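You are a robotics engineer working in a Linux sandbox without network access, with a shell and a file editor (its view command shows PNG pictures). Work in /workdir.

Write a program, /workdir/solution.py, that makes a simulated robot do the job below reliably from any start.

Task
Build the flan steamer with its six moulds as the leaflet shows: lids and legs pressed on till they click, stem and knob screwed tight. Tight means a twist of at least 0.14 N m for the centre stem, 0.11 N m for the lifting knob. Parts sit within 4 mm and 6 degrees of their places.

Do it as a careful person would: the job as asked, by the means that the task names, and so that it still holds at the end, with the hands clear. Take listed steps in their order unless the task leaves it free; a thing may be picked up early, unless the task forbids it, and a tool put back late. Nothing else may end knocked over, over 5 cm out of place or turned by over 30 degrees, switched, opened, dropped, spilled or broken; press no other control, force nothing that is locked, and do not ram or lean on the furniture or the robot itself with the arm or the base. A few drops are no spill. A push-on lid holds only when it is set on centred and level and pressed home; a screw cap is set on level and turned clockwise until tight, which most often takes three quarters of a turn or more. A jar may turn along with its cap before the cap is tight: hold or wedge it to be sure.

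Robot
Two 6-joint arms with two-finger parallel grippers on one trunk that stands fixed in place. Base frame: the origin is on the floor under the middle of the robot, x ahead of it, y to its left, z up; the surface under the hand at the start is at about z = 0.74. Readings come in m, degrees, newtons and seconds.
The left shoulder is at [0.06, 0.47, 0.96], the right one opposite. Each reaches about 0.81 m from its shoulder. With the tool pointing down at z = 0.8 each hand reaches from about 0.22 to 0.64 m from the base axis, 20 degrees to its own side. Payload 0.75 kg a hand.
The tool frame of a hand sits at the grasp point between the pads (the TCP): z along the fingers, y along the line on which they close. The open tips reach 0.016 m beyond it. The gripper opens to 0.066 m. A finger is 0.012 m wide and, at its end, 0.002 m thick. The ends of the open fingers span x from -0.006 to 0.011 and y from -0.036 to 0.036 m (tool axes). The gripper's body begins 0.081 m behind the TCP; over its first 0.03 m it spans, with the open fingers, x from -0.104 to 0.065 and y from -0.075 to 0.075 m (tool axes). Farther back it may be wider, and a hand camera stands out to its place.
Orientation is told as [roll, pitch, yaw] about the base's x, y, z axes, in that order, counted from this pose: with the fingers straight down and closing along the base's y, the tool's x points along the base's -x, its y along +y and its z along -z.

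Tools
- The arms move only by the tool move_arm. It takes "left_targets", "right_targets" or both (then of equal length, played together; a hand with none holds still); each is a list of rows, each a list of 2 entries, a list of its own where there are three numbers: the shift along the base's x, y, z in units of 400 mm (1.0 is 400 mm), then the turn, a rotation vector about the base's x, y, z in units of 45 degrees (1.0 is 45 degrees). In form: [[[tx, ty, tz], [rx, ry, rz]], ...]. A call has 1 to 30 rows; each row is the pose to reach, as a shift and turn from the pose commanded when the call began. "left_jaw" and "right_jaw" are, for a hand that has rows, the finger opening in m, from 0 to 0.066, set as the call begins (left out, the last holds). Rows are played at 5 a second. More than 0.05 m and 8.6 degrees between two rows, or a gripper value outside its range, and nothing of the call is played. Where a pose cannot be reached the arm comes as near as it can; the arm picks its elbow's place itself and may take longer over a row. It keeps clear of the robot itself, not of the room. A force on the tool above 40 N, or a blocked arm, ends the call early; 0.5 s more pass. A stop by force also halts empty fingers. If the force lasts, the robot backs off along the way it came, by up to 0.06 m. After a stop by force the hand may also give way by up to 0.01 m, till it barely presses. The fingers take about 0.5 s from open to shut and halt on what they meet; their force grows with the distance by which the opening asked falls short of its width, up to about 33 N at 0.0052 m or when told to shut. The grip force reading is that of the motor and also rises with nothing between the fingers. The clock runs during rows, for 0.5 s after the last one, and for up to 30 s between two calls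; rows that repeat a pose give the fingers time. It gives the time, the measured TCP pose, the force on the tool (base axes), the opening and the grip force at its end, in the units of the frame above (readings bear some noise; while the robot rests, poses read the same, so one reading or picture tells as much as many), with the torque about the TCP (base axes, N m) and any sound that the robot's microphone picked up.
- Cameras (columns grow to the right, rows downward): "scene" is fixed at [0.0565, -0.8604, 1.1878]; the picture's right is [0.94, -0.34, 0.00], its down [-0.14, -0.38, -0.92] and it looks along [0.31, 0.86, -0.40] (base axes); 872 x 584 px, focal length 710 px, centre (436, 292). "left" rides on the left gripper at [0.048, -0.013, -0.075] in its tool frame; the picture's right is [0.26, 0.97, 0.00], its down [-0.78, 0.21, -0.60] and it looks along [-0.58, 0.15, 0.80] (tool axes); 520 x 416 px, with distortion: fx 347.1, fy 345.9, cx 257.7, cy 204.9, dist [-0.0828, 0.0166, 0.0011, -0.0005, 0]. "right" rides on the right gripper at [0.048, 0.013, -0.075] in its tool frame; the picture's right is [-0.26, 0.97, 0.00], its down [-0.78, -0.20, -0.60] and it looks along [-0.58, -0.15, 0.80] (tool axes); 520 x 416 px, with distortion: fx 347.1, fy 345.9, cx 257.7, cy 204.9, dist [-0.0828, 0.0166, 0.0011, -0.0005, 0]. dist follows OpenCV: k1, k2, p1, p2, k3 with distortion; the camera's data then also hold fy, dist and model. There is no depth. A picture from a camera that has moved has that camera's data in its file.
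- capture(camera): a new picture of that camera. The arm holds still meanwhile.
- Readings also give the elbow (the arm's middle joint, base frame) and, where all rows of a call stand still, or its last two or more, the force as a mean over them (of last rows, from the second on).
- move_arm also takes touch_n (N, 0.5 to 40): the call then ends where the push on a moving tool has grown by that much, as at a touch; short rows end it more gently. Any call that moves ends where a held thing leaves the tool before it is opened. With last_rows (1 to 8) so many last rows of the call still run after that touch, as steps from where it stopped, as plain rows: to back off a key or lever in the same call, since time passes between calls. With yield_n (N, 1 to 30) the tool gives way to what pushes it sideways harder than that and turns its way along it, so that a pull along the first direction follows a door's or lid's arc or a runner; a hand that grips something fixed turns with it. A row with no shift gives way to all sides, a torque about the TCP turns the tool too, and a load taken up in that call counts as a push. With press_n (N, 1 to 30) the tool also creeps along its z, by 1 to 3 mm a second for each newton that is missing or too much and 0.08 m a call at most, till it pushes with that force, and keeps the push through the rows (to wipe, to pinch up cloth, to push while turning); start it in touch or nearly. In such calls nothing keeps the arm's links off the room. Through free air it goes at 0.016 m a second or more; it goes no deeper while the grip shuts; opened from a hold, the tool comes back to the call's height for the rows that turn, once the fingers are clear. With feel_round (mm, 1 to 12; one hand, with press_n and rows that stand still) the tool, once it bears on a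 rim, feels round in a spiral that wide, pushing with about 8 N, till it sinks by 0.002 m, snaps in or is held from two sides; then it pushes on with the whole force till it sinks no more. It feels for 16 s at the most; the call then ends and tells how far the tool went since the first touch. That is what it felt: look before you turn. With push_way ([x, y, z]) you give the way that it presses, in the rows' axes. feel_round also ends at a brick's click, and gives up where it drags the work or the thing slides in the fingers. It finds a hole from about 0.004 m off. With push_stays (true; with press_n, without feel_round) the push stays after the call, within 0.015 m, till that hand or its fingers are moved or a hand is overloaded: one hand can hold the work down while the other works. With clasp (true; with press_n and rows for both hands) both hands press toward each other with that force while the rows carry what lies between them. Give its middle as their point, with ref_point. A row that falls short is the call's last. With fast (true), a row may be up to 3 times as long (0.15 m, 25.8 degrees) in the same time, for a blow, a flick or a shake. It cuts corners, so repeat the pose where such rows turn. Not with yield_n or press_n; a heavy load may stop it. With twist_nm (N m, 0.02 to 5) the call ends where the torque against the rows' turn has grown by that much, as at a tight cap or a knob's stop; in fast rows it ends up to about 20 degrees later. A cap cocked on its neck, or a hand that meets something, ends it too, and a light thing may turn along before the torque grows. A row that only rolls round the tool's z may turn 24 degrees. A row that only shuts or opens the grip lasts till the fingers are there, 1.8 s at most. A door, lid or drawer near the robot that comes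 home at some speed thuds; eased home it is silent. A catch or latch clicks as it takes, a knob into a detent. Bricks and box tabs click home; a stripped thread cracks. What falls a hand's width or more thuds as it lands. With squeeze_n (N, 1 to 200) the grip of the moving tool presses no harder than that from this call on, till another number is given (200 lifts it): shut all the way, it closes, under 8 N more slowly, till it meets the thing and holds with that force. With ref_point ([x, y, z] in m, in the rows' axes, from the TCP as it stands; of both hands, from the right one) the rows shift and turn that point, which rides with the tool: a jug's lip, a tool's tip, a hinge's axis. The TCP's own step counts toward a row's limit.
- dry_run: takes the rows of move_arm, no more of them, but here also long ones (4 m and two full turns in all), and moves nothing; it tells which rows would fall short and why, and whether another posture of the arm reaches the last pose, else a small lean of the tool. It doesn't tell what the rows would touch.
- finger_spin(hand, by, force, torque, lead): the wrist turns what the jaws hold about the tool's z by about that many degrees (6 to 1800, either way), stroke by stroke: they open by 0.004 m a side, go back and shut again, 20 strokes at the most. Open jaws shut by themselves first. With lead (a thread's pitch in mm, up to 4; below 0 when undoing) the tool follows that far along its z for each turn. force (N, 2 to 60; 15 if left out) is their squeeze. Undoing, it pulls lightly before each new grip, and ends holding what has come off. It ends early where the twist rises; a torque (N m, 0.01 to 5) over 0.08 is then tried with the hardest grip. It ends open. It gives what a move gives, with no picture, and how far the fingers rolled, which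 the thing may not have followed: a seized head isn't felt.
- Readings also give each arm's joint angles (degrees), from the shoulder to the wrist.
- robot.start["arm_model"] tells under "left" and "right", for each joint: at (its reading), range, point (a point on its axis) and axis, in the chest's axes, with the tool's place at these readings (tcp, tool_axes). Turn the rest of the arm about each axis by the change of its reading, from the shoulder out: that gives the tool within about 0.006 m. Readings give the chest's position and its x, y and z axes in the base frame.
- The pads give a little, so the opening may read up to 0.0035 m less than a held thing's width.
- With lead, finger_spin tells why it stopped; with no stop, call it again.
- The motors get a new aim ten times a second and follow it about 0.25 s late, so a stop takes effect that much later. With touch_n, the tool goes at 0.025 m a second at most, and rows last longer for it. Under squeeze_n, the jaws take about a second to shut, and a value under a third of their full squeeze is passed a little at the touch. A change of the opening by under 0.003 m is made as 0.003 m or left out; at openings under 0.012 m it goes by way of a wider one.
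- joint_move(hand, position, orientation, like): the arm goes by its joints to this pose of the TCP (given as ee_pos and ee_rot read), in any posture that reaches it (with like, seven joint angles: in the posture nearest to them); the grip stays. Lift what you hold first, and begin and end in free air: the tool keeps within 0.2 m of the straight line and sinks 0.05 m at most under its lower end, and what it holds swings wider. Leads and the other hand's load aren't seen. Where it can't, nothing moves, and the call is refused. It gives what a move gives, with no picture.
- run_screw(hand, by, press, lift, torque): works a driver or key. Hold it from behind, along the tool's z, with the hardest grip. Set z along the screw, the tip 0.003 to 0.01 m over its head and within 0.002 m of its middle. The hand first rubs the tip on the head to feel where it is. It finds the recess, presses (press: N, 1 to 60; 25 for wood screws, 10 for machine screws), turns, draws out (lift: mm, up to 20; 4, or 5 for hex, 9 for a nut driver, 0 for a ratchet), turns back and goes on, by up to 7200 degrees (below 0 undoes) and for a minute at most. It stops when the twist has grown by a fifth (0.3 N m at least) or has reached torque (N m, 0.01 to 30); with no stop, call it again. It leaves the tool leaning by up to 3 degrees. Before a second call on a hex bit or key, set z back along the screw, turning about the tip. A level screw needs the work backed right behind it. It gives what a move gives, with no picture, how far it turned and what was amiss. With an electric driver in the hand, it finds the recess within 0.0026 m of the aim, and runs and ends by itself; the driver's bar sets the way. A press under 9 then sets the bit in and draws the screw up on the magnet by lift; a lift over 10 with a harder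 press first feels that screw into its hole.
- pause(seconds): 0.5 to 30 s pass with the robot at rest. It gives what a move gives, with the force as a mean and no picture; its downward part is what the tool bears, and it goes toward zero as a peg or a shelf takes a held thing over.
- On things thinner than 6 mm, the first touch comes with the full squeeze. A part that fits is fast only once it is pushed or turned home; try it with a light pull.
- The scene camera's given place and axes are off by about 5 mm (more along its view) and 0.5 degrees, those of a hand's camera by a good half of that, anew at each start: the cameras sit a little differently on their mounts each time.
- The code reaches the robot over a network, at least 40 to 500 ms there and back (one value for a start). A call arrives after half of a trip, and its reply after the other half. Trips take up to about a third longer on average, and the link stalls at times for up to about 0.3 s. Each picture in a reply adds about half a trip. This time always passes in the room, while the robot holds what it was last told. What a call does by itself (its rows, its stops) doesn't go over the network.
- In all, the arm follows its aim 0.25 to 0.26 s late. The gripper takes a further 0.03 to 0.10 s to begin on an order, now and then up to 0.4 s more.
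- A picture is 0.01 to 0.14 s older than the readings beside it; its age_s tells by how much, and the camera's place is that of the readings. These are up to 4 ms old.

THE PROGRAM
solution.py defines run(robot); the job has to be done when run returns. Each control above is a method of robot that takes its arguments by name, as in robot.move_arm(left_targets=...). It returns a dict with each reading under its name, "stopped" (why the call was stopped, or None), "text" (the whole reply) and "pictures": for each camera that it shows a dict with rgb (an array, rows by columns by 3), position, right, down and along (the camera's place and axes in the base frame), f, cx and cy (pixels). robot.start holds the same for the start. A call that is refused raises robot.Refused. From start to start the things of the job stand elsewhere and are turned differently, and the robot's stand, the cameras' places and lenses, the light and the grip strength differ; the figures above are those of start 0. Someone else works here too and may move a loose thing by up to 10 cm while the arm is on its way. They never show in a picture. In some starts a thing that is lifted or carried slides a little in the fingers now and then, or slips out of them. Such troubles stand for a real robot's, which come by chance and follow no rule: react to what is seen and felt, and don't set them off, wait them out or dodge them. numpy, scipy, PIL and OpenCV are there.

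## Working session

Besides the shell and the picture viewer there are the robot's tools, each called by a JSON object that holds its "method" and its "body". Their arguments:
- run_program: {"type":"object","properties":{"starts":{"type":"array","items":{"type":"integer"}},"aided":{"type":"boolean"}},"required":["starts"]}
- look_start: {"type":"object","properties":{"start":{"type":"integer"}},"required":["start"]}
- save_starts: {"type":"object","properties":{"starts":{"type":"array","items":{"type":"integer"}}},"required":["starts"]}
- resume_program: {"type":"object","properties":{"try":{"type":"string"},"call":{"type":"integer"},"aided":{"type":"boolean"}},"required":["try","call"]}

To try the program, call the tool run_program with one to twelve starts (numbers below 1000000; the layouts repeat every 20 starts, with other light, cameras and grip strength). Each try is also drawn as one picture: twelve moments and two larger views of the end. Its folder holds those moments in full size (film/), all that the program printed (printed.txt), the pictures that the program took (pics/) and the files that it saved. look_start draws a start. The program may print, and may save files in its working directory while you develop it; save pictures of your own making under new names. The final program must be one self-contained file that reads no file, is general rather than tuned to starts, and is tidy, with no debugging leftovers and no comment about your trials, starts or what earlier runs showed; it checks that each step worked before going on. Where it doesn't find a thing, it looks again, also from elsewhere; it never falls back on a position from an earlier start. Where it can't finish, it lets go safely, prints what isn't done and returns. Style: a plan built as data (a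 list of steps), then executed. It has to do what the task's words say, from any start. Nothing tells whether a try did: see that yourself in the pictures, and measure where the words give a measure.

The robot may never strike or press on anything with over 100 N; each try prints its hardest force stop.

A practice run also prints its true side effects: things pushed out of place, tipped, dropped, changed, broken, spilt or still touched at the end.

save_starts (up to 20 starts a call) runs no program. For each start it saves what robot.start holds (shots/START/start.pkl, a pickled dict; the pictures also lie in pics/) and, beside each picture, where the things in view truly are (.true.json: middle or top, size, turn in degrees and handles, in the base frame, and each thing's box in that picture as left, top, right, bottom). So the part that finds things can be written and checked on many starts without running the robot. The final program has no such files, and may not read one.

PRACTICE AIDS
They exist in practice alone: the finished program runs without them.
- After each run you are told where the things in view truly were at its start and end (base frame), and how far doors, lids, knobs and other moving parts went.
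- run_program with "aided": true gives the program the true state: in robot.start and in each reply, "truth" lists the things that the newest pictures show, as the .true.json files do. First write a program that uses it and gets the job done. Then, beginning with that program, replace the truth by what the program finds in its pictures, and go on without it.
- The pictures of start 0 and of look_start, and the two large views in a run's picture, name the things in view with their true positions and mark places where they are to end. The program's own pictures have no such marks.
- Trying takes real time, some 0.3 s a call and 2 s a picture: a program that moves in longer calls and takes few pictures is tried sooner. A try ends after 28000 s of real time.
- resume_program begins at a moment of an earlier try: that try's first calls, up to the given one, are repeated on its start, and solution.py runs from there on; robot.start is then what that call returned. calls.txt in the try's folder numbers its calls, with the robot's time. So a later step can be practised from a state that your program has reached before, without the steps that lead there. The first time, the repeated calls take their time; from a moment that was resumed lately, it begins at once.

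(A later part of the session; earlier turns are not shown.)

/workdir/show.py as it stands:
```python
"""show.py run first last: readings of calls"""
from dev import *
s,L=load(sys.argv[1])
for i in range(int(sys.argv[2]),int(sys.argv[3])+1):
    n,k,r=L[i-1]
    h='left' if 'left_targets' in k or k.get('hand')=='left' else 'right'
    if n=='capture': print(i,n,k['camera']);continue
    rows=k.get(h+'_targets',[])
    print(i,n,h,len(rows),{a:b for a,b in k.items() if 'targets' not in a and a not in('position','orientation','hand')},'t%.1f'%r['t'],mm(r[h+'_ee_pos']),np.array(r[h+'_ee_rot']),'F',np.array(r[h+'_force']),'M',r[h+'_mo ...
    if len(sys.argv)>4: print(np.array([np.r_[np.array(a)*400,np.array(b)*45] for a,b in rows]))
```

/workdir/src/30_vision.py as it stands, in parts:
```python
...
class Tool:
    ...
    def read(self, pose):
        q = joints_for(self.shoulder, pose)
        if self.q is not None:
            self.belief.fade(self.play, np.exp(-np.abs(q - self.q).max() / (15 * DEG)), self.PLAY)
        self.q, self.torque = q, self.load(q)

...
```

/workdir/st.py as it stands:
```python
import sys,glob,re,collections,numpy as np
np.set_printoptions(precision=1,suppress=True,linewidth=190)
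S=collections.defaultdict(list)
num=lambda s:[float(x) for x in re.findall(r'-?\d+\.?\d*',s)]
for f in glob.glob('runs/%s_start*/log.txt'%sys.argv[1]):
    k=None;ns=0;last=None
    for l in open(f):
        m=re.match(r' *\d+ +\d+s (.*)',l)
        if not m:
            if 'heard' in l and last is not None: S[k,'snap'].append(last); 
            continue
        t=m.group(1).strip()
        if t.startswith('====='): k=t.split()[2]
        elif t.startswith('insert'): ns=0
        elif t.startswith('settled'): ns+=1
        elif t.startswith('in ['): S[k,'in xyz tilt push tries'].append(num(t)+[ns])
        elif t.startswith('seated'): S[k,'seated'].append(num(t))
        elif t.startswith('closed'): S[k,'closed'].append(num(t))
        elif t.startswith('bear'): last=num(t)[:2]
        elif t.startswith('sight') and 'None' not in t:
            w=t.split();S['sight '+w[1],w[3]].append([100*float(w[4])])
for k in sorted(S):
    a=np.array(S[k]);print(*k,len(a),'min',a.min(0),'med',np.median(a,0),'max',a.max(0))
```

{"method": "run_program", "body": {"starts": [38,48,57,58,43,42,36,24,26,47,32,34], "aided": true}}

```text
start 38: the program ran to its end; ended at 1802 s after 804 calls; force stops 0; side effects: none; picture: runs/031_start38/film.png
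truly, at the start (base frame, m): steamer base middle [0.575, 0.071, 0.753], turned -106.0 degrees; pudding mould middle [0.598, 0.444, 0.765], turned 109.0 degrees; pudding mould middle [0.792, 0.36, 0.761], turned -170.0 degrees; pudding mould middle [0.611, 0.25, 0.765], turned -92.0 degrees; pudding mould middle [0.497, 0.46, 0.765], turned 15.0 degrees; pudding mould middle [0.514, 0.342, 0.765], turned -92.0 degrees; pudding mould middle [0.524, 0.238, 0.765], turned 82.0 degrees; steamer shelf middle [0.589, -0.155, 0.756], turned -90.0 degrees; mould lid middle [0.415, 0.437, 0.755], turned -92.0 degrees; mould lid middle [0.412, 0.345, 0.755], turned -92.0 degrees; mould lid middle [0.409, 0.253, 0.755], turned -92.0 degrees; mould lid middle [0.423, -0.113, 0.755], turned -90.0 degrees; mould lid middle [0.423, -0.205, 0.755], turned -90.0 degrees; mould lid middle [0.405, -0.287, 0.755], turned -173.0 degrees; shelf leg middle [0.645, -0.273, 0.782], turned -90.0 degrees; shelf leg middle [0.61, -0.317, 0.782], turned -90.0 degrees
truly, at the end (base frame, m): steamer base middle [0.401, 0.033, 0.753], turned -92.0 degrees; pudding mould middle [0.427, -0.012, 0.845], turned 57.0 degrees; pudding mould middle [0.351, 0.036, 0.845], turned -117.0 degrees; pudding mould middle [0.43, 0.078, 0.845], turned -173.0 degrees; pudding mould middle [0.426, -0.013, 0.774], turned -43.0 degrees; pudding mould middle [0.429, 0.077, 0.774], turned -130.0 degrees; pudding mould middle [0.35, 0.036, 0.774], turned 46.0 degrees; steamer shelf middle [0.402, 0.034, 0.833], turned -92.0 degrees; mould lid middle [0.35, 0.036, 0.8], turned -137.0 degrees; mould lid middle [0.429, 0.077, 0.8], turned -124.0 degrees; mould lid middle [0.43, 0.078, 0.871], turned -108.0 degrees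; mould lid middle [0.427, -0.012, 0.871], turned -106.0 degrees; mould lid middle [0.351, 0.036, 0.871], turned -61.0 degrees; mould lid middle [0.426, -0.013, 0.8], turned -174.0 degrees; shelf leg middle [0.365, -0.024, 0.792], turned -47.0 degrees; shelf leg middle [0.37, 0.094, 0.792], turned -137.0 degrees
set_up base: a base is not where it was
put_on mould: a move was stopped
put_on knob: the knob does not go in
The steamer is built.

start 48: the program ran to its end; ended at 3050 s after 1689 calls; force stops 0; side effects: none; picture: runs/031_start48/film.png
truly, at the start (base frame, m): steamer base middle [0.516, 0.094, 0.753], turned -86.0 degrees; pudding mould middle [0.598, 0.426, 0.765], turned -160.0 degrees; pudding mould middle [0.663, 0.334, 0.761], turned 100.0 degrees; pudding mould middle [0.604, 0.248, 0.765], turned -19.0 degrees; pudding mould middle [0.512, 0.358, 0.765], turned 37.0 degrees; pudding mould middle [0.43, 0.518, 0.761], turned -91.0 degrees; pudding mould middle [0.449, 0.227, 0.765], turned 11.0 degrees; steamer shelf middle [0.54, -0.155, 0.756], turned -90.0 degrees; mould lid middle [0.373, 0.437, 0.755], turned -90.0 degrees; mould lid middle [0.414, 0.355, 0.755], turned 12.0 degrees; mould lid middle [0.373, 0.253, 0.755], turned -90.0 degrees; mould lid middle [0.373, -0.113, 0.755], turned -90.0 degrees; mould lid middle [0.373, -0.205, 0.755], turned -90.0 degrees; mould lid middle [0.369, -0.383, 0.751], turned 103.0 degrees; shelf leg middle [0.595, -0.273, 0.782], turned -90.0 degrees; shelf leg middle [0.56, -0.317, 0.782], turned -90.0 degrees
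truly, at the end (base frame, m): steamer base middle [0.357, 0.022, 0.753], turned -93.0 degrees; pudding mould middle [0.381, -0.024, 0.845], turned 134.0 degrees; pudding mould middle [0.306, 0.026, 0.845], turned 66.0 degrees; pudding mould middle [0.386, 0.067, 0.845], turned -100.0 degrees; pudding mould middle [0.306, 0.025, 0.774], turned -17.0 degrees; pudding mould middle [0.382, -0.024, 0.774], turned -160.0 degrees; pudding mould middle [0.386, 0.066, 0.774], turned -15.0 degrees; steamer shelf middle [0.357, 0.023, 0.833], turned -93.0 degrees; mould lid middle [0.306, 0.025, 0.8], turned -152.0 degrees; mould lid middle [0.386, 0.066, 0.8], turned -20.0 degrees; mould lid middle [0.306, 0.026, 0.871], turned -122.0 degrees; mould lid middle [0.386, 0.067, 0.871], turned -107.0 degrees; mould lid middle [0.381, -0.024, 0.871], turned -78.0 degrees; mould lid middle [0.382, -0.024, 0.8], turned 73.0 degrees; shelf leg middle [0.321, -0.035, 0.792], turned -62.0 degrees; shelf leg middle [0.426, 0.019, 0.792], turned 162.0 degrees
put_on leg: the leg has turned too far in the fingers
put_on leg: the leg has turned too far in the fingers
put_on stem: the stem does not go in
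put_on stem: the stem does not go in
...18
put_on knob: the knob does not go in
put_on knob: the knob does not go in
Stopped: 12 attempts failed. Not done: put_on knob, tighten knob

start 57: the program ran to its end; ended at 1349 s after 680 calls; force stops 0; side effects: none; picture: runs/031_start57/film.png
truly, at the start (base frame, m): steamer base middle [0.508, 0.052, 0.753], turned -101.0 degrees; pudding mould middle [0.699, 0.422, 0.761], turned -97.0 degrees; pudding mould middle [0.697, 0.339, 0.761], turned 0.0 degrees; pudding mould middle [0.588, 0.256, 0.765], turned 15.0 degrees; pudding mould middle [0.325, 0.524, 0.761], turned -105.0 degrees; pudding mould middle [0.456, 0.343, 0.765], turned -89.0 degrees; pudding mould middle [0.457, 0.253, 0.765], turned -89.0 degrees; steamer shelf middle [0.54, -0.155, 0.756], turned -90.0 degrees; mould lid middle [0.341, 0.387, 0.755], turned -98.0 degrees; mould lid middle [0.487, 0.433, 0.755], turned 120.0 degrees; mould lid middle [0.355, 0.25, 0.755], turned -89.0 degrees; mould lid middle [0.389, -0.118, 0.755], turned 75.0 degrees; mould lid middle [0.389, -0.208, 0.755], turned -178.0 degrees; mould lid middle [0.373, -0.297, 0.755], turned -90.0 degrees; shelf leg middle [0.595, -0.273, 0.782], turned -90.0 degrees; shelf leg middle [0.56, -0.317, 0.782], turned -90.0 degrees
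truly, at the end (base frame, m): steamer base middle [0.355, 0.025, 0.753], turned -95.0 degrees; pudding mould middle [0.384, 0.069, 0.845], turned -166.0 degrees; pudding mould middle [0.303, 0.03, 0.845], turned -41.0 degrees; pudding mould middle [0.377, -0.021, 0.845], turned -20.0 degrees; pudding mould middle [0.377, -0.022, 0.774], turned -171.0 degrees; pudding mould middle [0.385, 0.068, 0.774], turned -144.0 degrees; pudding mould middle [0.303, 0.03, 0.774], turned -131.0 degrees; steamer shelf middle [0.354, 0.026, 0.833], turned -95.0 degrees; mould lid middle [0.303, 0.03, 0.8], turned -147.0 degrees; mould lid middle [0.384, 0.069, 0.871], turned 87.0 degrees; mould lid middle [0.385, 0.068, 0.8], turned -92.0 degrees; mould lid middle [0.377, -0.021, 0.871], turned -138.0 degrees; mould lid middle [0.303, 0.03, 0.871], turned -171.0 degrees; mould lid middle [0.377, -0.022, 0.8], turned -107.0 degrees; shelf leg middle [0.316, -0.031, 0.792], turned -67.0 degrees; shelf leg middle [0.326, 0.087, 0.792], turned 101.0 degrees
The steamer is built.

start 58: the program ran to its end; ended at 2585 s after 1158 calls; force stops 0; side effects: none; picture: runs/031_start58/film.png
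truly, at the start (base frame, m): steamer base middle [0.575, 0.071, 0.753], turned -106.0 degrees; pudding mould middle [0.598, 0.444, 0.765], turned 109.0 degrees; pudding mould middle [0.792, 0.36, 0.761], turned -170.0 degrees; pudding mould middle [0.611, 0.25, 0.765], turned -92.0 degrees; pudding mould middle [0.497, 0.46, 0.765], turned 15.0 degrees; pudding mould middle [0.514, 0.342, 0.765], turned -92.0 degrees; pudding mould middle [0.524, 0.238, 0.765], turned 82.0 degrees; steamer shelf middle [0.589, -0.155, 0.756], turned -90.0 degrees; mould lid middle [0.415, 0.437, 0.755], turned -92.0 degrees; mould lid middle [0.412, 0.345, 0.755], turned -92.0 degrees; mould lid middle [0.409, 0.253, 0.755], turned -92.0 degrees; mould lid middle [0.423, -0.113, 0.755], turned -90.0 degrees; mould lid middle [0.423, -0.205, 0.755], turned -90.0 degrees; mould lid middle [0.405, -0.287, 0.755], turned -173.0 degrees; shelf leg middle [0.645, -0.273, 0.782], turned -90.0 degrees; shelf leg middle [0.61, -0.317, 0.782], turned -90.0 degrees
truly, at the end (base frame, m): steamer base middle [0.406, 0.044, 0.753], turned -98.0 degrees; pudding mould middle [0.425, -0.005, 0.845], turned 42.0 degrees; pudding mould middle [0.355, 0.051, 0.845], turned -123.0 degrees; pudding mould middle [0.438, 0.085, 0.845], turned -176.0 degrees; pudding mould middle [0.425, -0.004, 0.774], turned -45.0 degrees; pudding mould middle [0.438, 0.085, 0.774], turned -142.0 degrees; pudding mould middle [0.354, 0.052, 0.774], turned 36.0 degrees; steamer shelf middle [0.406, 0.044, 0.833], turned -98.0 degrees; mould lid middle [0.354, 0.052, 0.8], turned -158.0 degrees; mould lid middle [0.438, 0.085, 0.8], turned -130.0 degrees; mould lid middle [0.438, 0.085, 0.871], turned -98.0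 degrees; mould lid middle [0.425, -0.005, 0.871], turned -142.0 degrees; mould lid middle [0.355, 0.051, 0.871], turned -66.0 degrees; mould lid middle [0.425, -0.004, 0.8], turned 180.0 degrees; shelf leg middle [0.364, -0.01, 0.792], turned -53.0 degrees; shelf leg middle [0.381, 0.107, 0.792], turned -142.0 degrees
put_on stem: the stem does not go in
put_on stem: the stem does not go in
put_on stem: the stem does not go in
put_on stem: the stem does not go in
...10
put_on stem: the stem does not go in
put_on knob: the knob does not sit in its place
The steamer is built.

start 43: the program ran to its end; ended at 1288 s after 627 calls; force stops 0; side effects: none; picture: runs/031_start43/film.png
truly, at the start (base frame, m): steamer base middle [0.498, -0.126, 0.753], turned -118.0 degrees; pudding mould middle [0.554, 0.223, 0.765], turned -114.0 degrees; pudding mould middle [0.669, 0.143, 0.761], turned 153.0 degrees; pudding mould middle [0.575, 0.055, 0.765], turned -90.0 degrees; pudding mould middle [0.475, 0.235, 0.765], turned -90.0 degrees; pudding mould middle [0.503, 0.126, 0.765], turned 173.0 degrees; pudding mould middle [0.475, 0.055, 0.765], turned -90.0 degrees; steamer shelf middle [0.553, -0.342, 0.756], turned 89.0 degrees; mould lid middle [0.414, 0.15, 0.755], turned 102.0 degrees; mould lid middle [0.457, 0.327, 0.751], turned 122.0 degrees; mould lid middle [0.373, 0.053, 0.755], turned -90.0 degrees; mould lid middle [0.373, -0.313, 0.755], turned -90.0 degrees; mould lid middle [0.373, -0.405, 0.755], turned -90.0 degrees; mould lid middle [0.35, -0.499, 0.755], turned -27.0 degrees; shelf leg middle [0.595, -0.473, 0.782], turned -90.0 degrees; shelf leg middle [0.56, -0.517, 0.782], turned -90.0 degrees
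truly, at the end (base frame, m): steamer base middle [0.362, -0.072, 0.753], turned -90.0 degrees; pudding mould middle [0.311, -0.072, 0.774], turned -151.0 degrees; pudding mould middle [0.388, -0.027, 0.845], turned 110.0 degrees; pudding mould middle [0.31, -0.072, 0.845], turned -101.0 degrees; pudding mould middle [0.388, -0.118, 0.774], turned -130.0 degrees; pudding mould middle [0.388, -0.028, 0.774], turned 173.0 degrees; pudding mould middle [0.388, -0.117, 0.845], turned -107.0 degrees; steamer shelf middle [0.362, -0.072, 0.833], turned 150.0 degrees; mould lid middle [0.388, -0.027, 0.871], turned 88.0 degrees; mould lid middle [0.388, -0.028, 0.8], turned 121.0 degrees; mould lid middle [0.388, -0.117, 0.871], turned -90.0 degrees; mould lid middle [0.31, -0.072, 0.871], turned -74.0 degrees; mould lid middle [0.388, -0.118, 0.8], turned -60.0 degrees; mould lid middle [0.311, -0.072, 0.8], turned -28.0 degrees; shelf leg middle [0.328, -0.014, 0.792], turned -28.0 degrees; shelf leg middle [0.43, -0.072, 0.792], turned -150.0 degrees
The steamer is built.

start 42: the program ran to its end; ended at 1135 s after 625 calls; force stops 0; side effects: none; picture: runs/031_start42/film.png
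truly, at the start (base frame, m): steamer base middle [0.539, -0.091, 0.753], turned -109.0 degrees; pudding mould middle [0.551, 0.288, 0.765], turned -10.0 degrees; pudding mould middle [0.721, 0.143, 0.761], turned -73.0 degrees; pudding mould middle [0.575, 0.105, 0.765], turned -90.0 degrees; pudding mould middle [0.488, 0.375, 0.761], turned -39.0 degrees; pudding mould middle [0.363, 0.367, 0.761], turned -173.0 degrees; pudding mould middle [0.492, 0.098, 0.765], turned 28.0 degrees; steamer shelf middle [0.539, -0.305, 0.756], turned -90.0 degrees; mould lid middle [0.36, 0.202, 0.755], turned -131.0 degrees; mould lid middle [0.529, 0.196, 0.755], turned 31.0 degrees; mould lid middle [0.373, 0.103, 0.755], turned -90.0 degrees; mould lid middle [0.373, -0.263, 0.755], turned -90.0 degrees; mould lid middle [0.365, -0.346, 0.755], turned -73.0 degrees; mould lid middle [0.379, -0.534, 0.751], turned 88.0 degrees; shelf leg middle [0.595, -0.423, 0.782], turned -90.0 degrees; shelf leg middle [0.56, -0.467, 0.782], turned -90.0 degrees
truly, at the end (base frame, m): steamer base middle [0.359, -0.044, 0.753], turned -92.0 degrees; pudding mould middle [0.307, -0.042, 0.774], turned -67.0 degrees; pudding mould middle [0.307, -0.042, 0.845], turned -34.0 degrees; pudding mould middle [0.387, 0.001, 0.845], turned -140.0 degrees; pudding mould middle [0.387, 0.0, 0.774], turned -93.0 degrees; steamer shelf middle [0.359, -0.043, 0.833], turned -92.0 degrees; mould lid middle [0.387, 0.0, 0.8], turned -148.0 degrees; mould lid middle [0.387, 0.001, 0.871], turned -1.0 degrees; mould lid middle [0.307, -0.042, 0.871], turned -136.0 degrees; mould lid middle [0.384, -0.089, 0.871], turned -62.0 degrees; mould lid middle [0.307, -0.042, 0.8], turned 56.0 degrees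; shelf leg middle [0.324, -0.102, 0.792], turned -44.0 degrees; shelf leg middle [0.327, 0.016, 0.792], turned -32.0 degrees; shelf leg middle [0.427, -0.046, 0.792], turned -19.0 degrees; centre stem middle [0.359, -0.044, 0.831], turned -47.0 degrees; lifting knob middle [0.359, -0.044, 0.912], turned 85.0 degrees
The steamer is built.

start 36: the program ran to its end; ended at 1369 s after 640 calls; force stops 0; side effects: none; picture: runs/031_start36/film.png
truly, at the start (base frame, m): steamer base middle [0.553, -0.052, 0.753], turned -85.0 degrees; pudding mould middle [0.663, 0.284, 0.761], turned 102.0 degrees; pudding mould middle [0.575, 0.195, 0.765], turned -90.0 degrees; pudding mould middle [0.575, 0.105, 0.765], turned -90.0 degrees; pudding mould middle [0.322, 0.372, 0.761], turned -113.0 degrees; pudding mould middle [0.495, 0.235, 0.765], turned -26.0 degrees; pudding mould middle [0.457, 0.08, 0.765], turned 71.0 degrees; steamer shelf middle [0.539, -0.305, 0.756], turned -90.0 degrees; mould lid middle [0.373, 0.287, 0.755], turned -90.0 degrees; mould lid middle [0.373, 0.195, 0.755], turned -90.0 degrees; mould lid middle [0.373, 0.103, 0.755], turned -90.0 degrees; mould lid middle [0.373, -0.263, 0.755], turned -90.0 degrees; mould lid middle [0.373, -0.355, 0.755], turned -90.0 degrees; mould lid middle [0.373, -0.447, 0.755], turned -90.0 degrees; shelf leg middle [0.595, -0.423, 0.782], turned -90.0 degrees; shelf leg middle [0.56, -0.467, 0.782], turned -90.0 degrees
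truly, at the end (base frame, m): steamer base middle [0.357, -0.044, 0.753], turned -90.0 degrees; pudding mould middle [0.384, -0.088, 0.845], turned -119.0 degrees; pudding mould middle [0.306, -0.043, 0.845], turned -113.0 degrees; pudding mould middle [0.383, -0.089, 0.774], turned 178.0 degrees; pudding mould middle [0.384, 0.002, 0.774], turned -63.0 degrees; pudding mould middle [0.306, -0.043, 0.774], turned 43.0 degrees; steamer shelf middle [0.357, -0.043, 0.833], turned -90.0 degrees; mould lid middle [0.384, 0.002, 0.8], turned -121.0 degrees; mould lid middle [0.384, 0.002, 0.871], turned -60.0 degrees; mould lid middle [0.384, -0.088, 0.871], turned -90.0 degrees; mould lid middle [0.306, -0.043, 0.871], turned -60.0 degrees; mould lid middle [0.383, -0.089, 0.8], turned -87.0 degrees; mould lid middle [0.306, -0.043, 0.8], turned -105.0 degrees; shelf leg middle [0.323, -0.102, 0.792], turned -30.0 degrees; shelf leg middle [0.426, -0.044, 0.792], turned 0.0 degrees; centre stem middle [0.358, -0.044, 0.831], turned -45.0 degrees
put_on lid: a lid is not where it was
The steamer is built.

start 24: the program ran to its end; ended at 1235 s after 655 calls; force stops 0; side effects: none; picture: runs/031_start24/film.png
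truly, at the start (base frame, m): steamer base middle [0.492, 0.008, 0.753], turned -90.0 degrees; pudding mould middle [0.753, 0.375, 0.761], turned -146.0 degrees; pudding mould middle [0.575, 0.295, 0.765], turned -90.0 degrees; pudding mould middle [0.592, 0.198, 0.765], turned -180.0 degrees; pudding mould middle [0.499, 0.376, 0.765], turned 93.0 degrees; pudding mould middle [0.364, 0.377, 0.765], turned 178.0 degrees; pudding mould middle [0.472, 0.186, 0.765], turned 110.0 degrees; steamer shelf middle [0.539, -0.205, 0.756], turned -90.0 degrees; mould lid middle [0.342, 0.473, 0.751], turned -62.0 degrees; mould lid middle [0.429, 0.291, 0.755], turned 75.0 degrees; mould lid middle [0.373, 0.203, 0.755], turned -90.0 degrees; mould lid middle [0.373, -0.163, 0.755], turned -90.0 degrees; mould lid middle [0.373, -0.255, 0.755], turned -90.0 degrees; mould lid middle [0.405, -0.356, 0.755], turned -142.0 degrees; shelf leg middle [0.595, -0.323, 0.782], turned -90.0 degrees; shelf leg middle [0.56, -0.367, 0.782], turned -90.0 degrees
truly, at the end (base frame, m): steamer base middle [0.353, -0.026, 0.753], turned -91.0 degrees; pudding mould middle [0.302, -0.025, 0.845], turned 177.0 degrees; pudding mould middle [0.38, 0.018, 0.845], turned 114.0 degrees; pudding mould middle [0.381, 0.019, 0.774], turned 37.0 degrees; pudding mould middle [0.378, -0.071, 0.774], turned 123.0 degrees; pudding mould middle [0.302, -0.024, 0.774], turned 64.0 degrees; steamer shelf middle [0.353, -0.026, 0.833], turned -92.0 degrees; mould lid middle [0.302, -0.024, 0.8], turned 161.0 degrees; mould lid middle [0.302, -0.025, 0.871], turned 44.0 degrees; mould lid middle [0.38, 0.018, 0.871], turned -107.0 degrees; mould lid middle [0.378, -0.072, 0.871], turned 58.0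 degrees; mould lid middle [0.381, 0.019, 0.8], turned -62.0 degrees; mould lid middle [0.378, -0.071, 0.8], turned 97.0 degrees; shelf leg middle [0.318, -0.084, 0.792], turned -46.0 degrees; shelf leg middle [0.321, 0.034, 0.792], turned -18.0 degrees; shelf leg middle [0.422, -0.027, 0.792], turned 14.0 degrees
set_up base: a base is not where it was
The steamer is built.

start 26: the program ran to its end; ended at 1602 s after 762 calls; force stops 0; side effects: none; picture: runs/031_start26/film.png
truly, at the start (base frame, m): steamer base middle [0.536, 0.0, 0.753], turned -102.0 degrees; pudding mould middle [0.753, 0.394, 0.761], turned -83.0 degrees; pudding mould middle [0.567, 0.353, 0.765], turned -8.0 degrees; pudding mould middle [0.683, 0.305, 0.761], turned 76.0 degrees; pudding mould middle [0.449, 0.276, 0.765], turned 80.0 degrees; pudding mould middle [0.464, 0.475, 0.761], turned -110.0 degrees; pudding mould middle [0.49, 0.178, 0.765], turned -76.0 degrees; steamer shelf middle [0.539, -0.205, 0.756], turned -90.0 degrees; mould lid middle [0.373, 0.387, 0.755], turned -90.0 degrees; mould lid middle [0.373, 0.295, 0.755], turned -90.0 degrees; mould lid middle [0.373, 0.203, 0.755], turned -90.0 degrees; mould lid middle [0.373, -0.163, 0.755], turned -90.0 degrees; mould lid middle [0.373, -0.255, 0.755], turned -90.0 degrees; mould lid middle [0.351, -0.361, 0.755], turned 127.0 degrees; shelf leg middle [0.595, -0.323, 0.782], turned -90.0 degrees; shelf leg middle [0.56, -0.367, 0.782], turned -90.0 degrees
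truly, at the end (base frame, m): steamer base middle [0.357, -0.024, 0.753], turned -88.0 degrees; pudding mould middle [0.385, -0.068, 0.845], turned -63.0 degrees; pudding mould middle [0.306, -0.026, 0.845], turned 39.0 degrees; pudding mould middle [0.382, 0.022, 0.774], turned 40.0 degrees; pudding mould middle [0.386, -0.068, 0.774], turned -175.0 degrees; pudding mould middle [0.306, -0.026, 0.774], turned -110.0 degrees; steamer shelf middle [0.357, -0.024, 0.833], turned -88.0 degrees; mould lid middle [0.382, 0.022, 0.8], turned -134.0 degrees; mould lid middle [0.386, -0.068, 0.8], turned -119.0 degrees; mould lid middle [0.382, 0.021, 0.871], turned -103.0 degrees; mould lid middle [0.385, -0.068, 0.871], turned 47.0 degrees; mould lid middle [0.306, -0.026, 0.871], turned -73.0 degrees; mould lid middle [0.306, -0.026, 0.8], turned 114.0 degrees; shelf leg middle [0.326, -0.084, 0.792], turned -58.0 degrees; centre stem middle [0.358, -0.024, 0.831], turned -43.0 degrees; lifting knob middle [0.358, -0.024, 0.912], turned 15.0 degrees
set_up base: a base is not where it was
set_up base: a base is not where it was
put_on stem: the stem does not go in
put_on stem: the stem does not go in
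The steamer is built.

start 47: the program ran to its end; ended at 1135 s after 599 calls; force stops 0; side effects: none; picture: runs/031_start47/film.png
truly, at the start (base frame, m): steamer base middle [0.446, -0.019, 0.753], turned -84.0 degrees; pudding mould middle [0.475, 0.335, 0.765], turned -90.0 degrees; pudding mould middle [0.475, 0.245, 0.765], turned -90.0 degrees; pudding mould middle [0.475, 0.155, 0.765], turned -90.0 degrees; pudding mould middle [0.38, 0.359, 0.765], turned -110.0 degrees; pudding mould middle [0.55, 0.421, 0.761], turned 92.0 degrees; pudding mould middle [0.372, 0.135, 0.765], turned -62.0 degrees; steamer shelf middle [0.439, -0.255, 0.756], turned -90.0 degrees; mould lid middle [0.273, 0.337, 0.755], turned -90.0 degrees; mould lid middle [0.273, 0.245, 0.755], turned -90.0 degrees; mould lid middle [0.273, 0.153, 0.755], turned -90.0 degrees; mould lid middle [0.268, -0.222, 0.755], turned 100.0 degrees; mould lid middle [0.273, -0.305, 0.755], turned -90.0 degrees; mould lid middle [0.273, -0.397, 0.755], turned -90.0 degrees; shelf leg middle [0.495, -0.373, 0.782], turned -90.0 degrees; shelf leg middle [0.46, -0.417, 0.782], turned -90.0 degrees
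truly, at the end (base frame, m): steamer base middle [0.298, -0.019, 0.753], turned -87.0 degrees; pudding mould middle [0.246, -0.022, 0.774], turned -124.0 degrees; pudding mould middle [0.326, -0.062, 0.845], turned -120.0 degrees; pudding mould middle [0.321, 0.028, 0.845], turned -155.0 degrees; pudding mould middle [0.327, -0.062, 0.774], turned -158.0 degrees; pudding mould middle [0.245, -0.022, 0.845], turned 73.0 degrees; pudding mould middle [0.321, 0.027, 0.774], turned -82.0 degrees; steamer shelf middle [0.297, -0.019, 0.833], turned -87.0 degrees; mould lid middle [0.321, 0.027, 0.8], turned -118.0 degrees; mould lid middle [0.321, 0.028, 0.871], turned -87.0 degrees; mould lid middle [0.326, -0.062, 0.871], turned -147.0 degrees; mould lid middle [0.245, -0.022, 0.871], turned 148.0 degrees; mould lid middle [0.246, -0.022, 0.8], turned -27.0 degrees; mould lid middle [0.327, -0.062, 0.8], turned -116.0 degrees; shelf leg middle [0.268, -0.08, 0.792], turned -42.0 degrees; shelf leg middle [0.366, -0.015, 0.792], turned -43.0 degrees
The steamer is built.

start 32: the program ran to its end; ended at 1226 s after 677 calls; force stops 0; side effects: none; picture: runs/031_start32/film.png
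truly, at the start (base frame, m): steamer base middle [0.412, -0.071, 0.753], turned -96.0 degrees; pudding mould middle [0.475, 0.285, 0.765], turned -90.0 degrees; pudding mould middle [0.567, 0.168, 0.761], turned -8.0 degrees; pudding mould middle [0.462, 0.155, 0.765], turned -93.0 degrees; pudding mould middle [0.372, 0.295, 0.765], turned -15.0 degrees; pudding mould middle [0.498, 0.376, 0.761], turned 47.0 degrees; pudding mould middle [0.375, 0.105, 0.765], turned -90.0 degrees; steamer shelf middle [0.439, -0.305, 0.756], turned -90.0 degrees; mould lid middle [0.273, 0.287, 0.755], turned -90.0 degrees; mould lid middle [0.273, 0.195, 0.755], turned -90.0 degrees; mould lid middle [0.273, 0.103, 0.755], turned -90.0 degrees; mould lid middle [0.273, -0.263, 0.755], turned -90.0 degrees; mould lid middle [0.251, -0.356, 0.755], turned 157.0 degrees; mould lid middle [0.273, -0.447, 0.755], turned -90.0 degrees; shelf leg middle [0.495, -0.423, 0.782], turned -90.0 degrees; shelf leg middle [0.46, -0.467, 0.782], turned -90.0 degrees
truly, at the end (base frame, m): steamer base middle [0.306, -0.039, 0.753], turned -90.0 degrees; pudding mould middle [0.332, 0.006, 0.774], turned -141.0 degrees; pudding mould middle [0.332, 0.006, 0.845], turned -74.0 degrees; pudding mould middle [0.254, -0.039, 0.845], turned -99.0 degrees; pudding mould middle [0.332, -0.084, 0.774], turned -50.0 degrees; pudding mould middle [0.255, -0.039, 0.774], turned 5.0 degrees; pudding mould middle [0.332, -0.084, 0.845], turned -110.0 degrees; steamer shelf middle [0.306, -0.039, 0.833], turned -90.0 degrees; mould lid middle [0.332, 0.006, 0.8], turned -117.0 degrees; mould lid middle [0.332, 0.006, 0.871], turned -135.0 degrees; mould lid middle [0.254, -0.039, 0.871], turned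 165.0 degrees; mould lid middle [0.332, -0.084, 0.871], turned -59.0 degrees; mould lid middle [0.255, -0.039, 0.8], turned -142.0 degrees; mould lid middle [0.332, -0.084, 0.8], turned -104.0 degrees; shelf leg middle [0.375, -0.039, 0.792], turned -44.0 degrees; shelf leg middle [0.272, 0.02, 0.792], turned -74.0 degrees
put_on lid: a lid is not where it was
The steamer is built.

start 34: the program ran to its end; ended at 1192 s after 664 calls; force stops 0; side effects: none; picture: runs/031_start34/film.png
truly, at the start (base frame, m): steamer base middle [0.481, -0.033, 0.753], turned -71.0 degrees; pudding mould middle [0.64, 0.376, 0.761], turned 129.0 degrees; pudding mould middle [0.711, 0.244, 0.761], turned -165.0 degrees; pudding mould middle [0.517, 0.163, 0.765], turned -87.0 degrees; pudding mould middle [0.394, 0.416, 0.761], turned 112.0 degrees; pudding mould middle [0.445, 0.331, 0.765], turned 164.0 degrees; pudding mould middle [0.417, 0.158, 0.765], turned -87.0 degrees; steamer shelf middle [0.489, -0.255, 0.756], turned -90.0 degrees; mould lid middle [0.306, 0.335, 0.755], turned -87.0 degrees; mould lid middle [0.371, 0.236, 0.755], turned -91.0 degrees; mould lid middle [0.315, 0.151, 0.755], turned -87.0 degrees; mould lid middle [0.325, -0.223, 0.755], turned 95.0 degrees; mould lid middle [0.323, -0.305, 0.755], turned -90.0 degrees; mould lid middle [0.349, -0.507, 0.751], turned -120.0 degrees; shelf leg middle [0.545, -0.373, 0.782], turned -90.0 degrees; shelf leg middle [0.51, -0.417, 0.782], turned -90.0 degrees
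truly, at the end (base frame, m): steamer base middle [0.3, -0.022, 0.753], turned -91.0 degrees; pudding mould middle [0.248, -0.022, 0.845], turned 104.0 degrees; pudding mould middle [0.327, 0.022, 0.845], turned 132.0 degrees; pudding mould middle [0.325, -0.069, 0.845], turned -125.0 degrees; pudding mould middle [0.325, -0.068, 0.774], turned 56.0 degrees; pudding mould middle [0.248, -0.021, 0.774], turned 145.0 degrees; pudding mould middle [0.327, 0.022, 0.774], turned -112.0 degrees; steamer shelf middle [0.3, -0.022, 0.833], turned -91.0 degrees; mould lid middle [0.327, 0.022, 0.8], turned -119.0 degrees; mould lid middle [0.327, 0.022, 0.871], turned -107.0 degrees; mould lid middle [0.248, -0.022, 0.871], turned -105.0 degrees; mould lid middle [0.325, -0.069, 0.871], turned 109.0 degrees; mould lid middle [0.248, -0.021, 0.8], turned -62.0 degrees; mould lid middle [0.325, -0.068, 0.8], turned -45.0 degrees; shelf leg middle [0.265, -0.08, 0.792], turned -32.0 degrees; shelf leg middle [0.368, -0.024, 0.792], turned -48.0 degrees
put_on lid: a lid is not where it was
The steamer is built.
```

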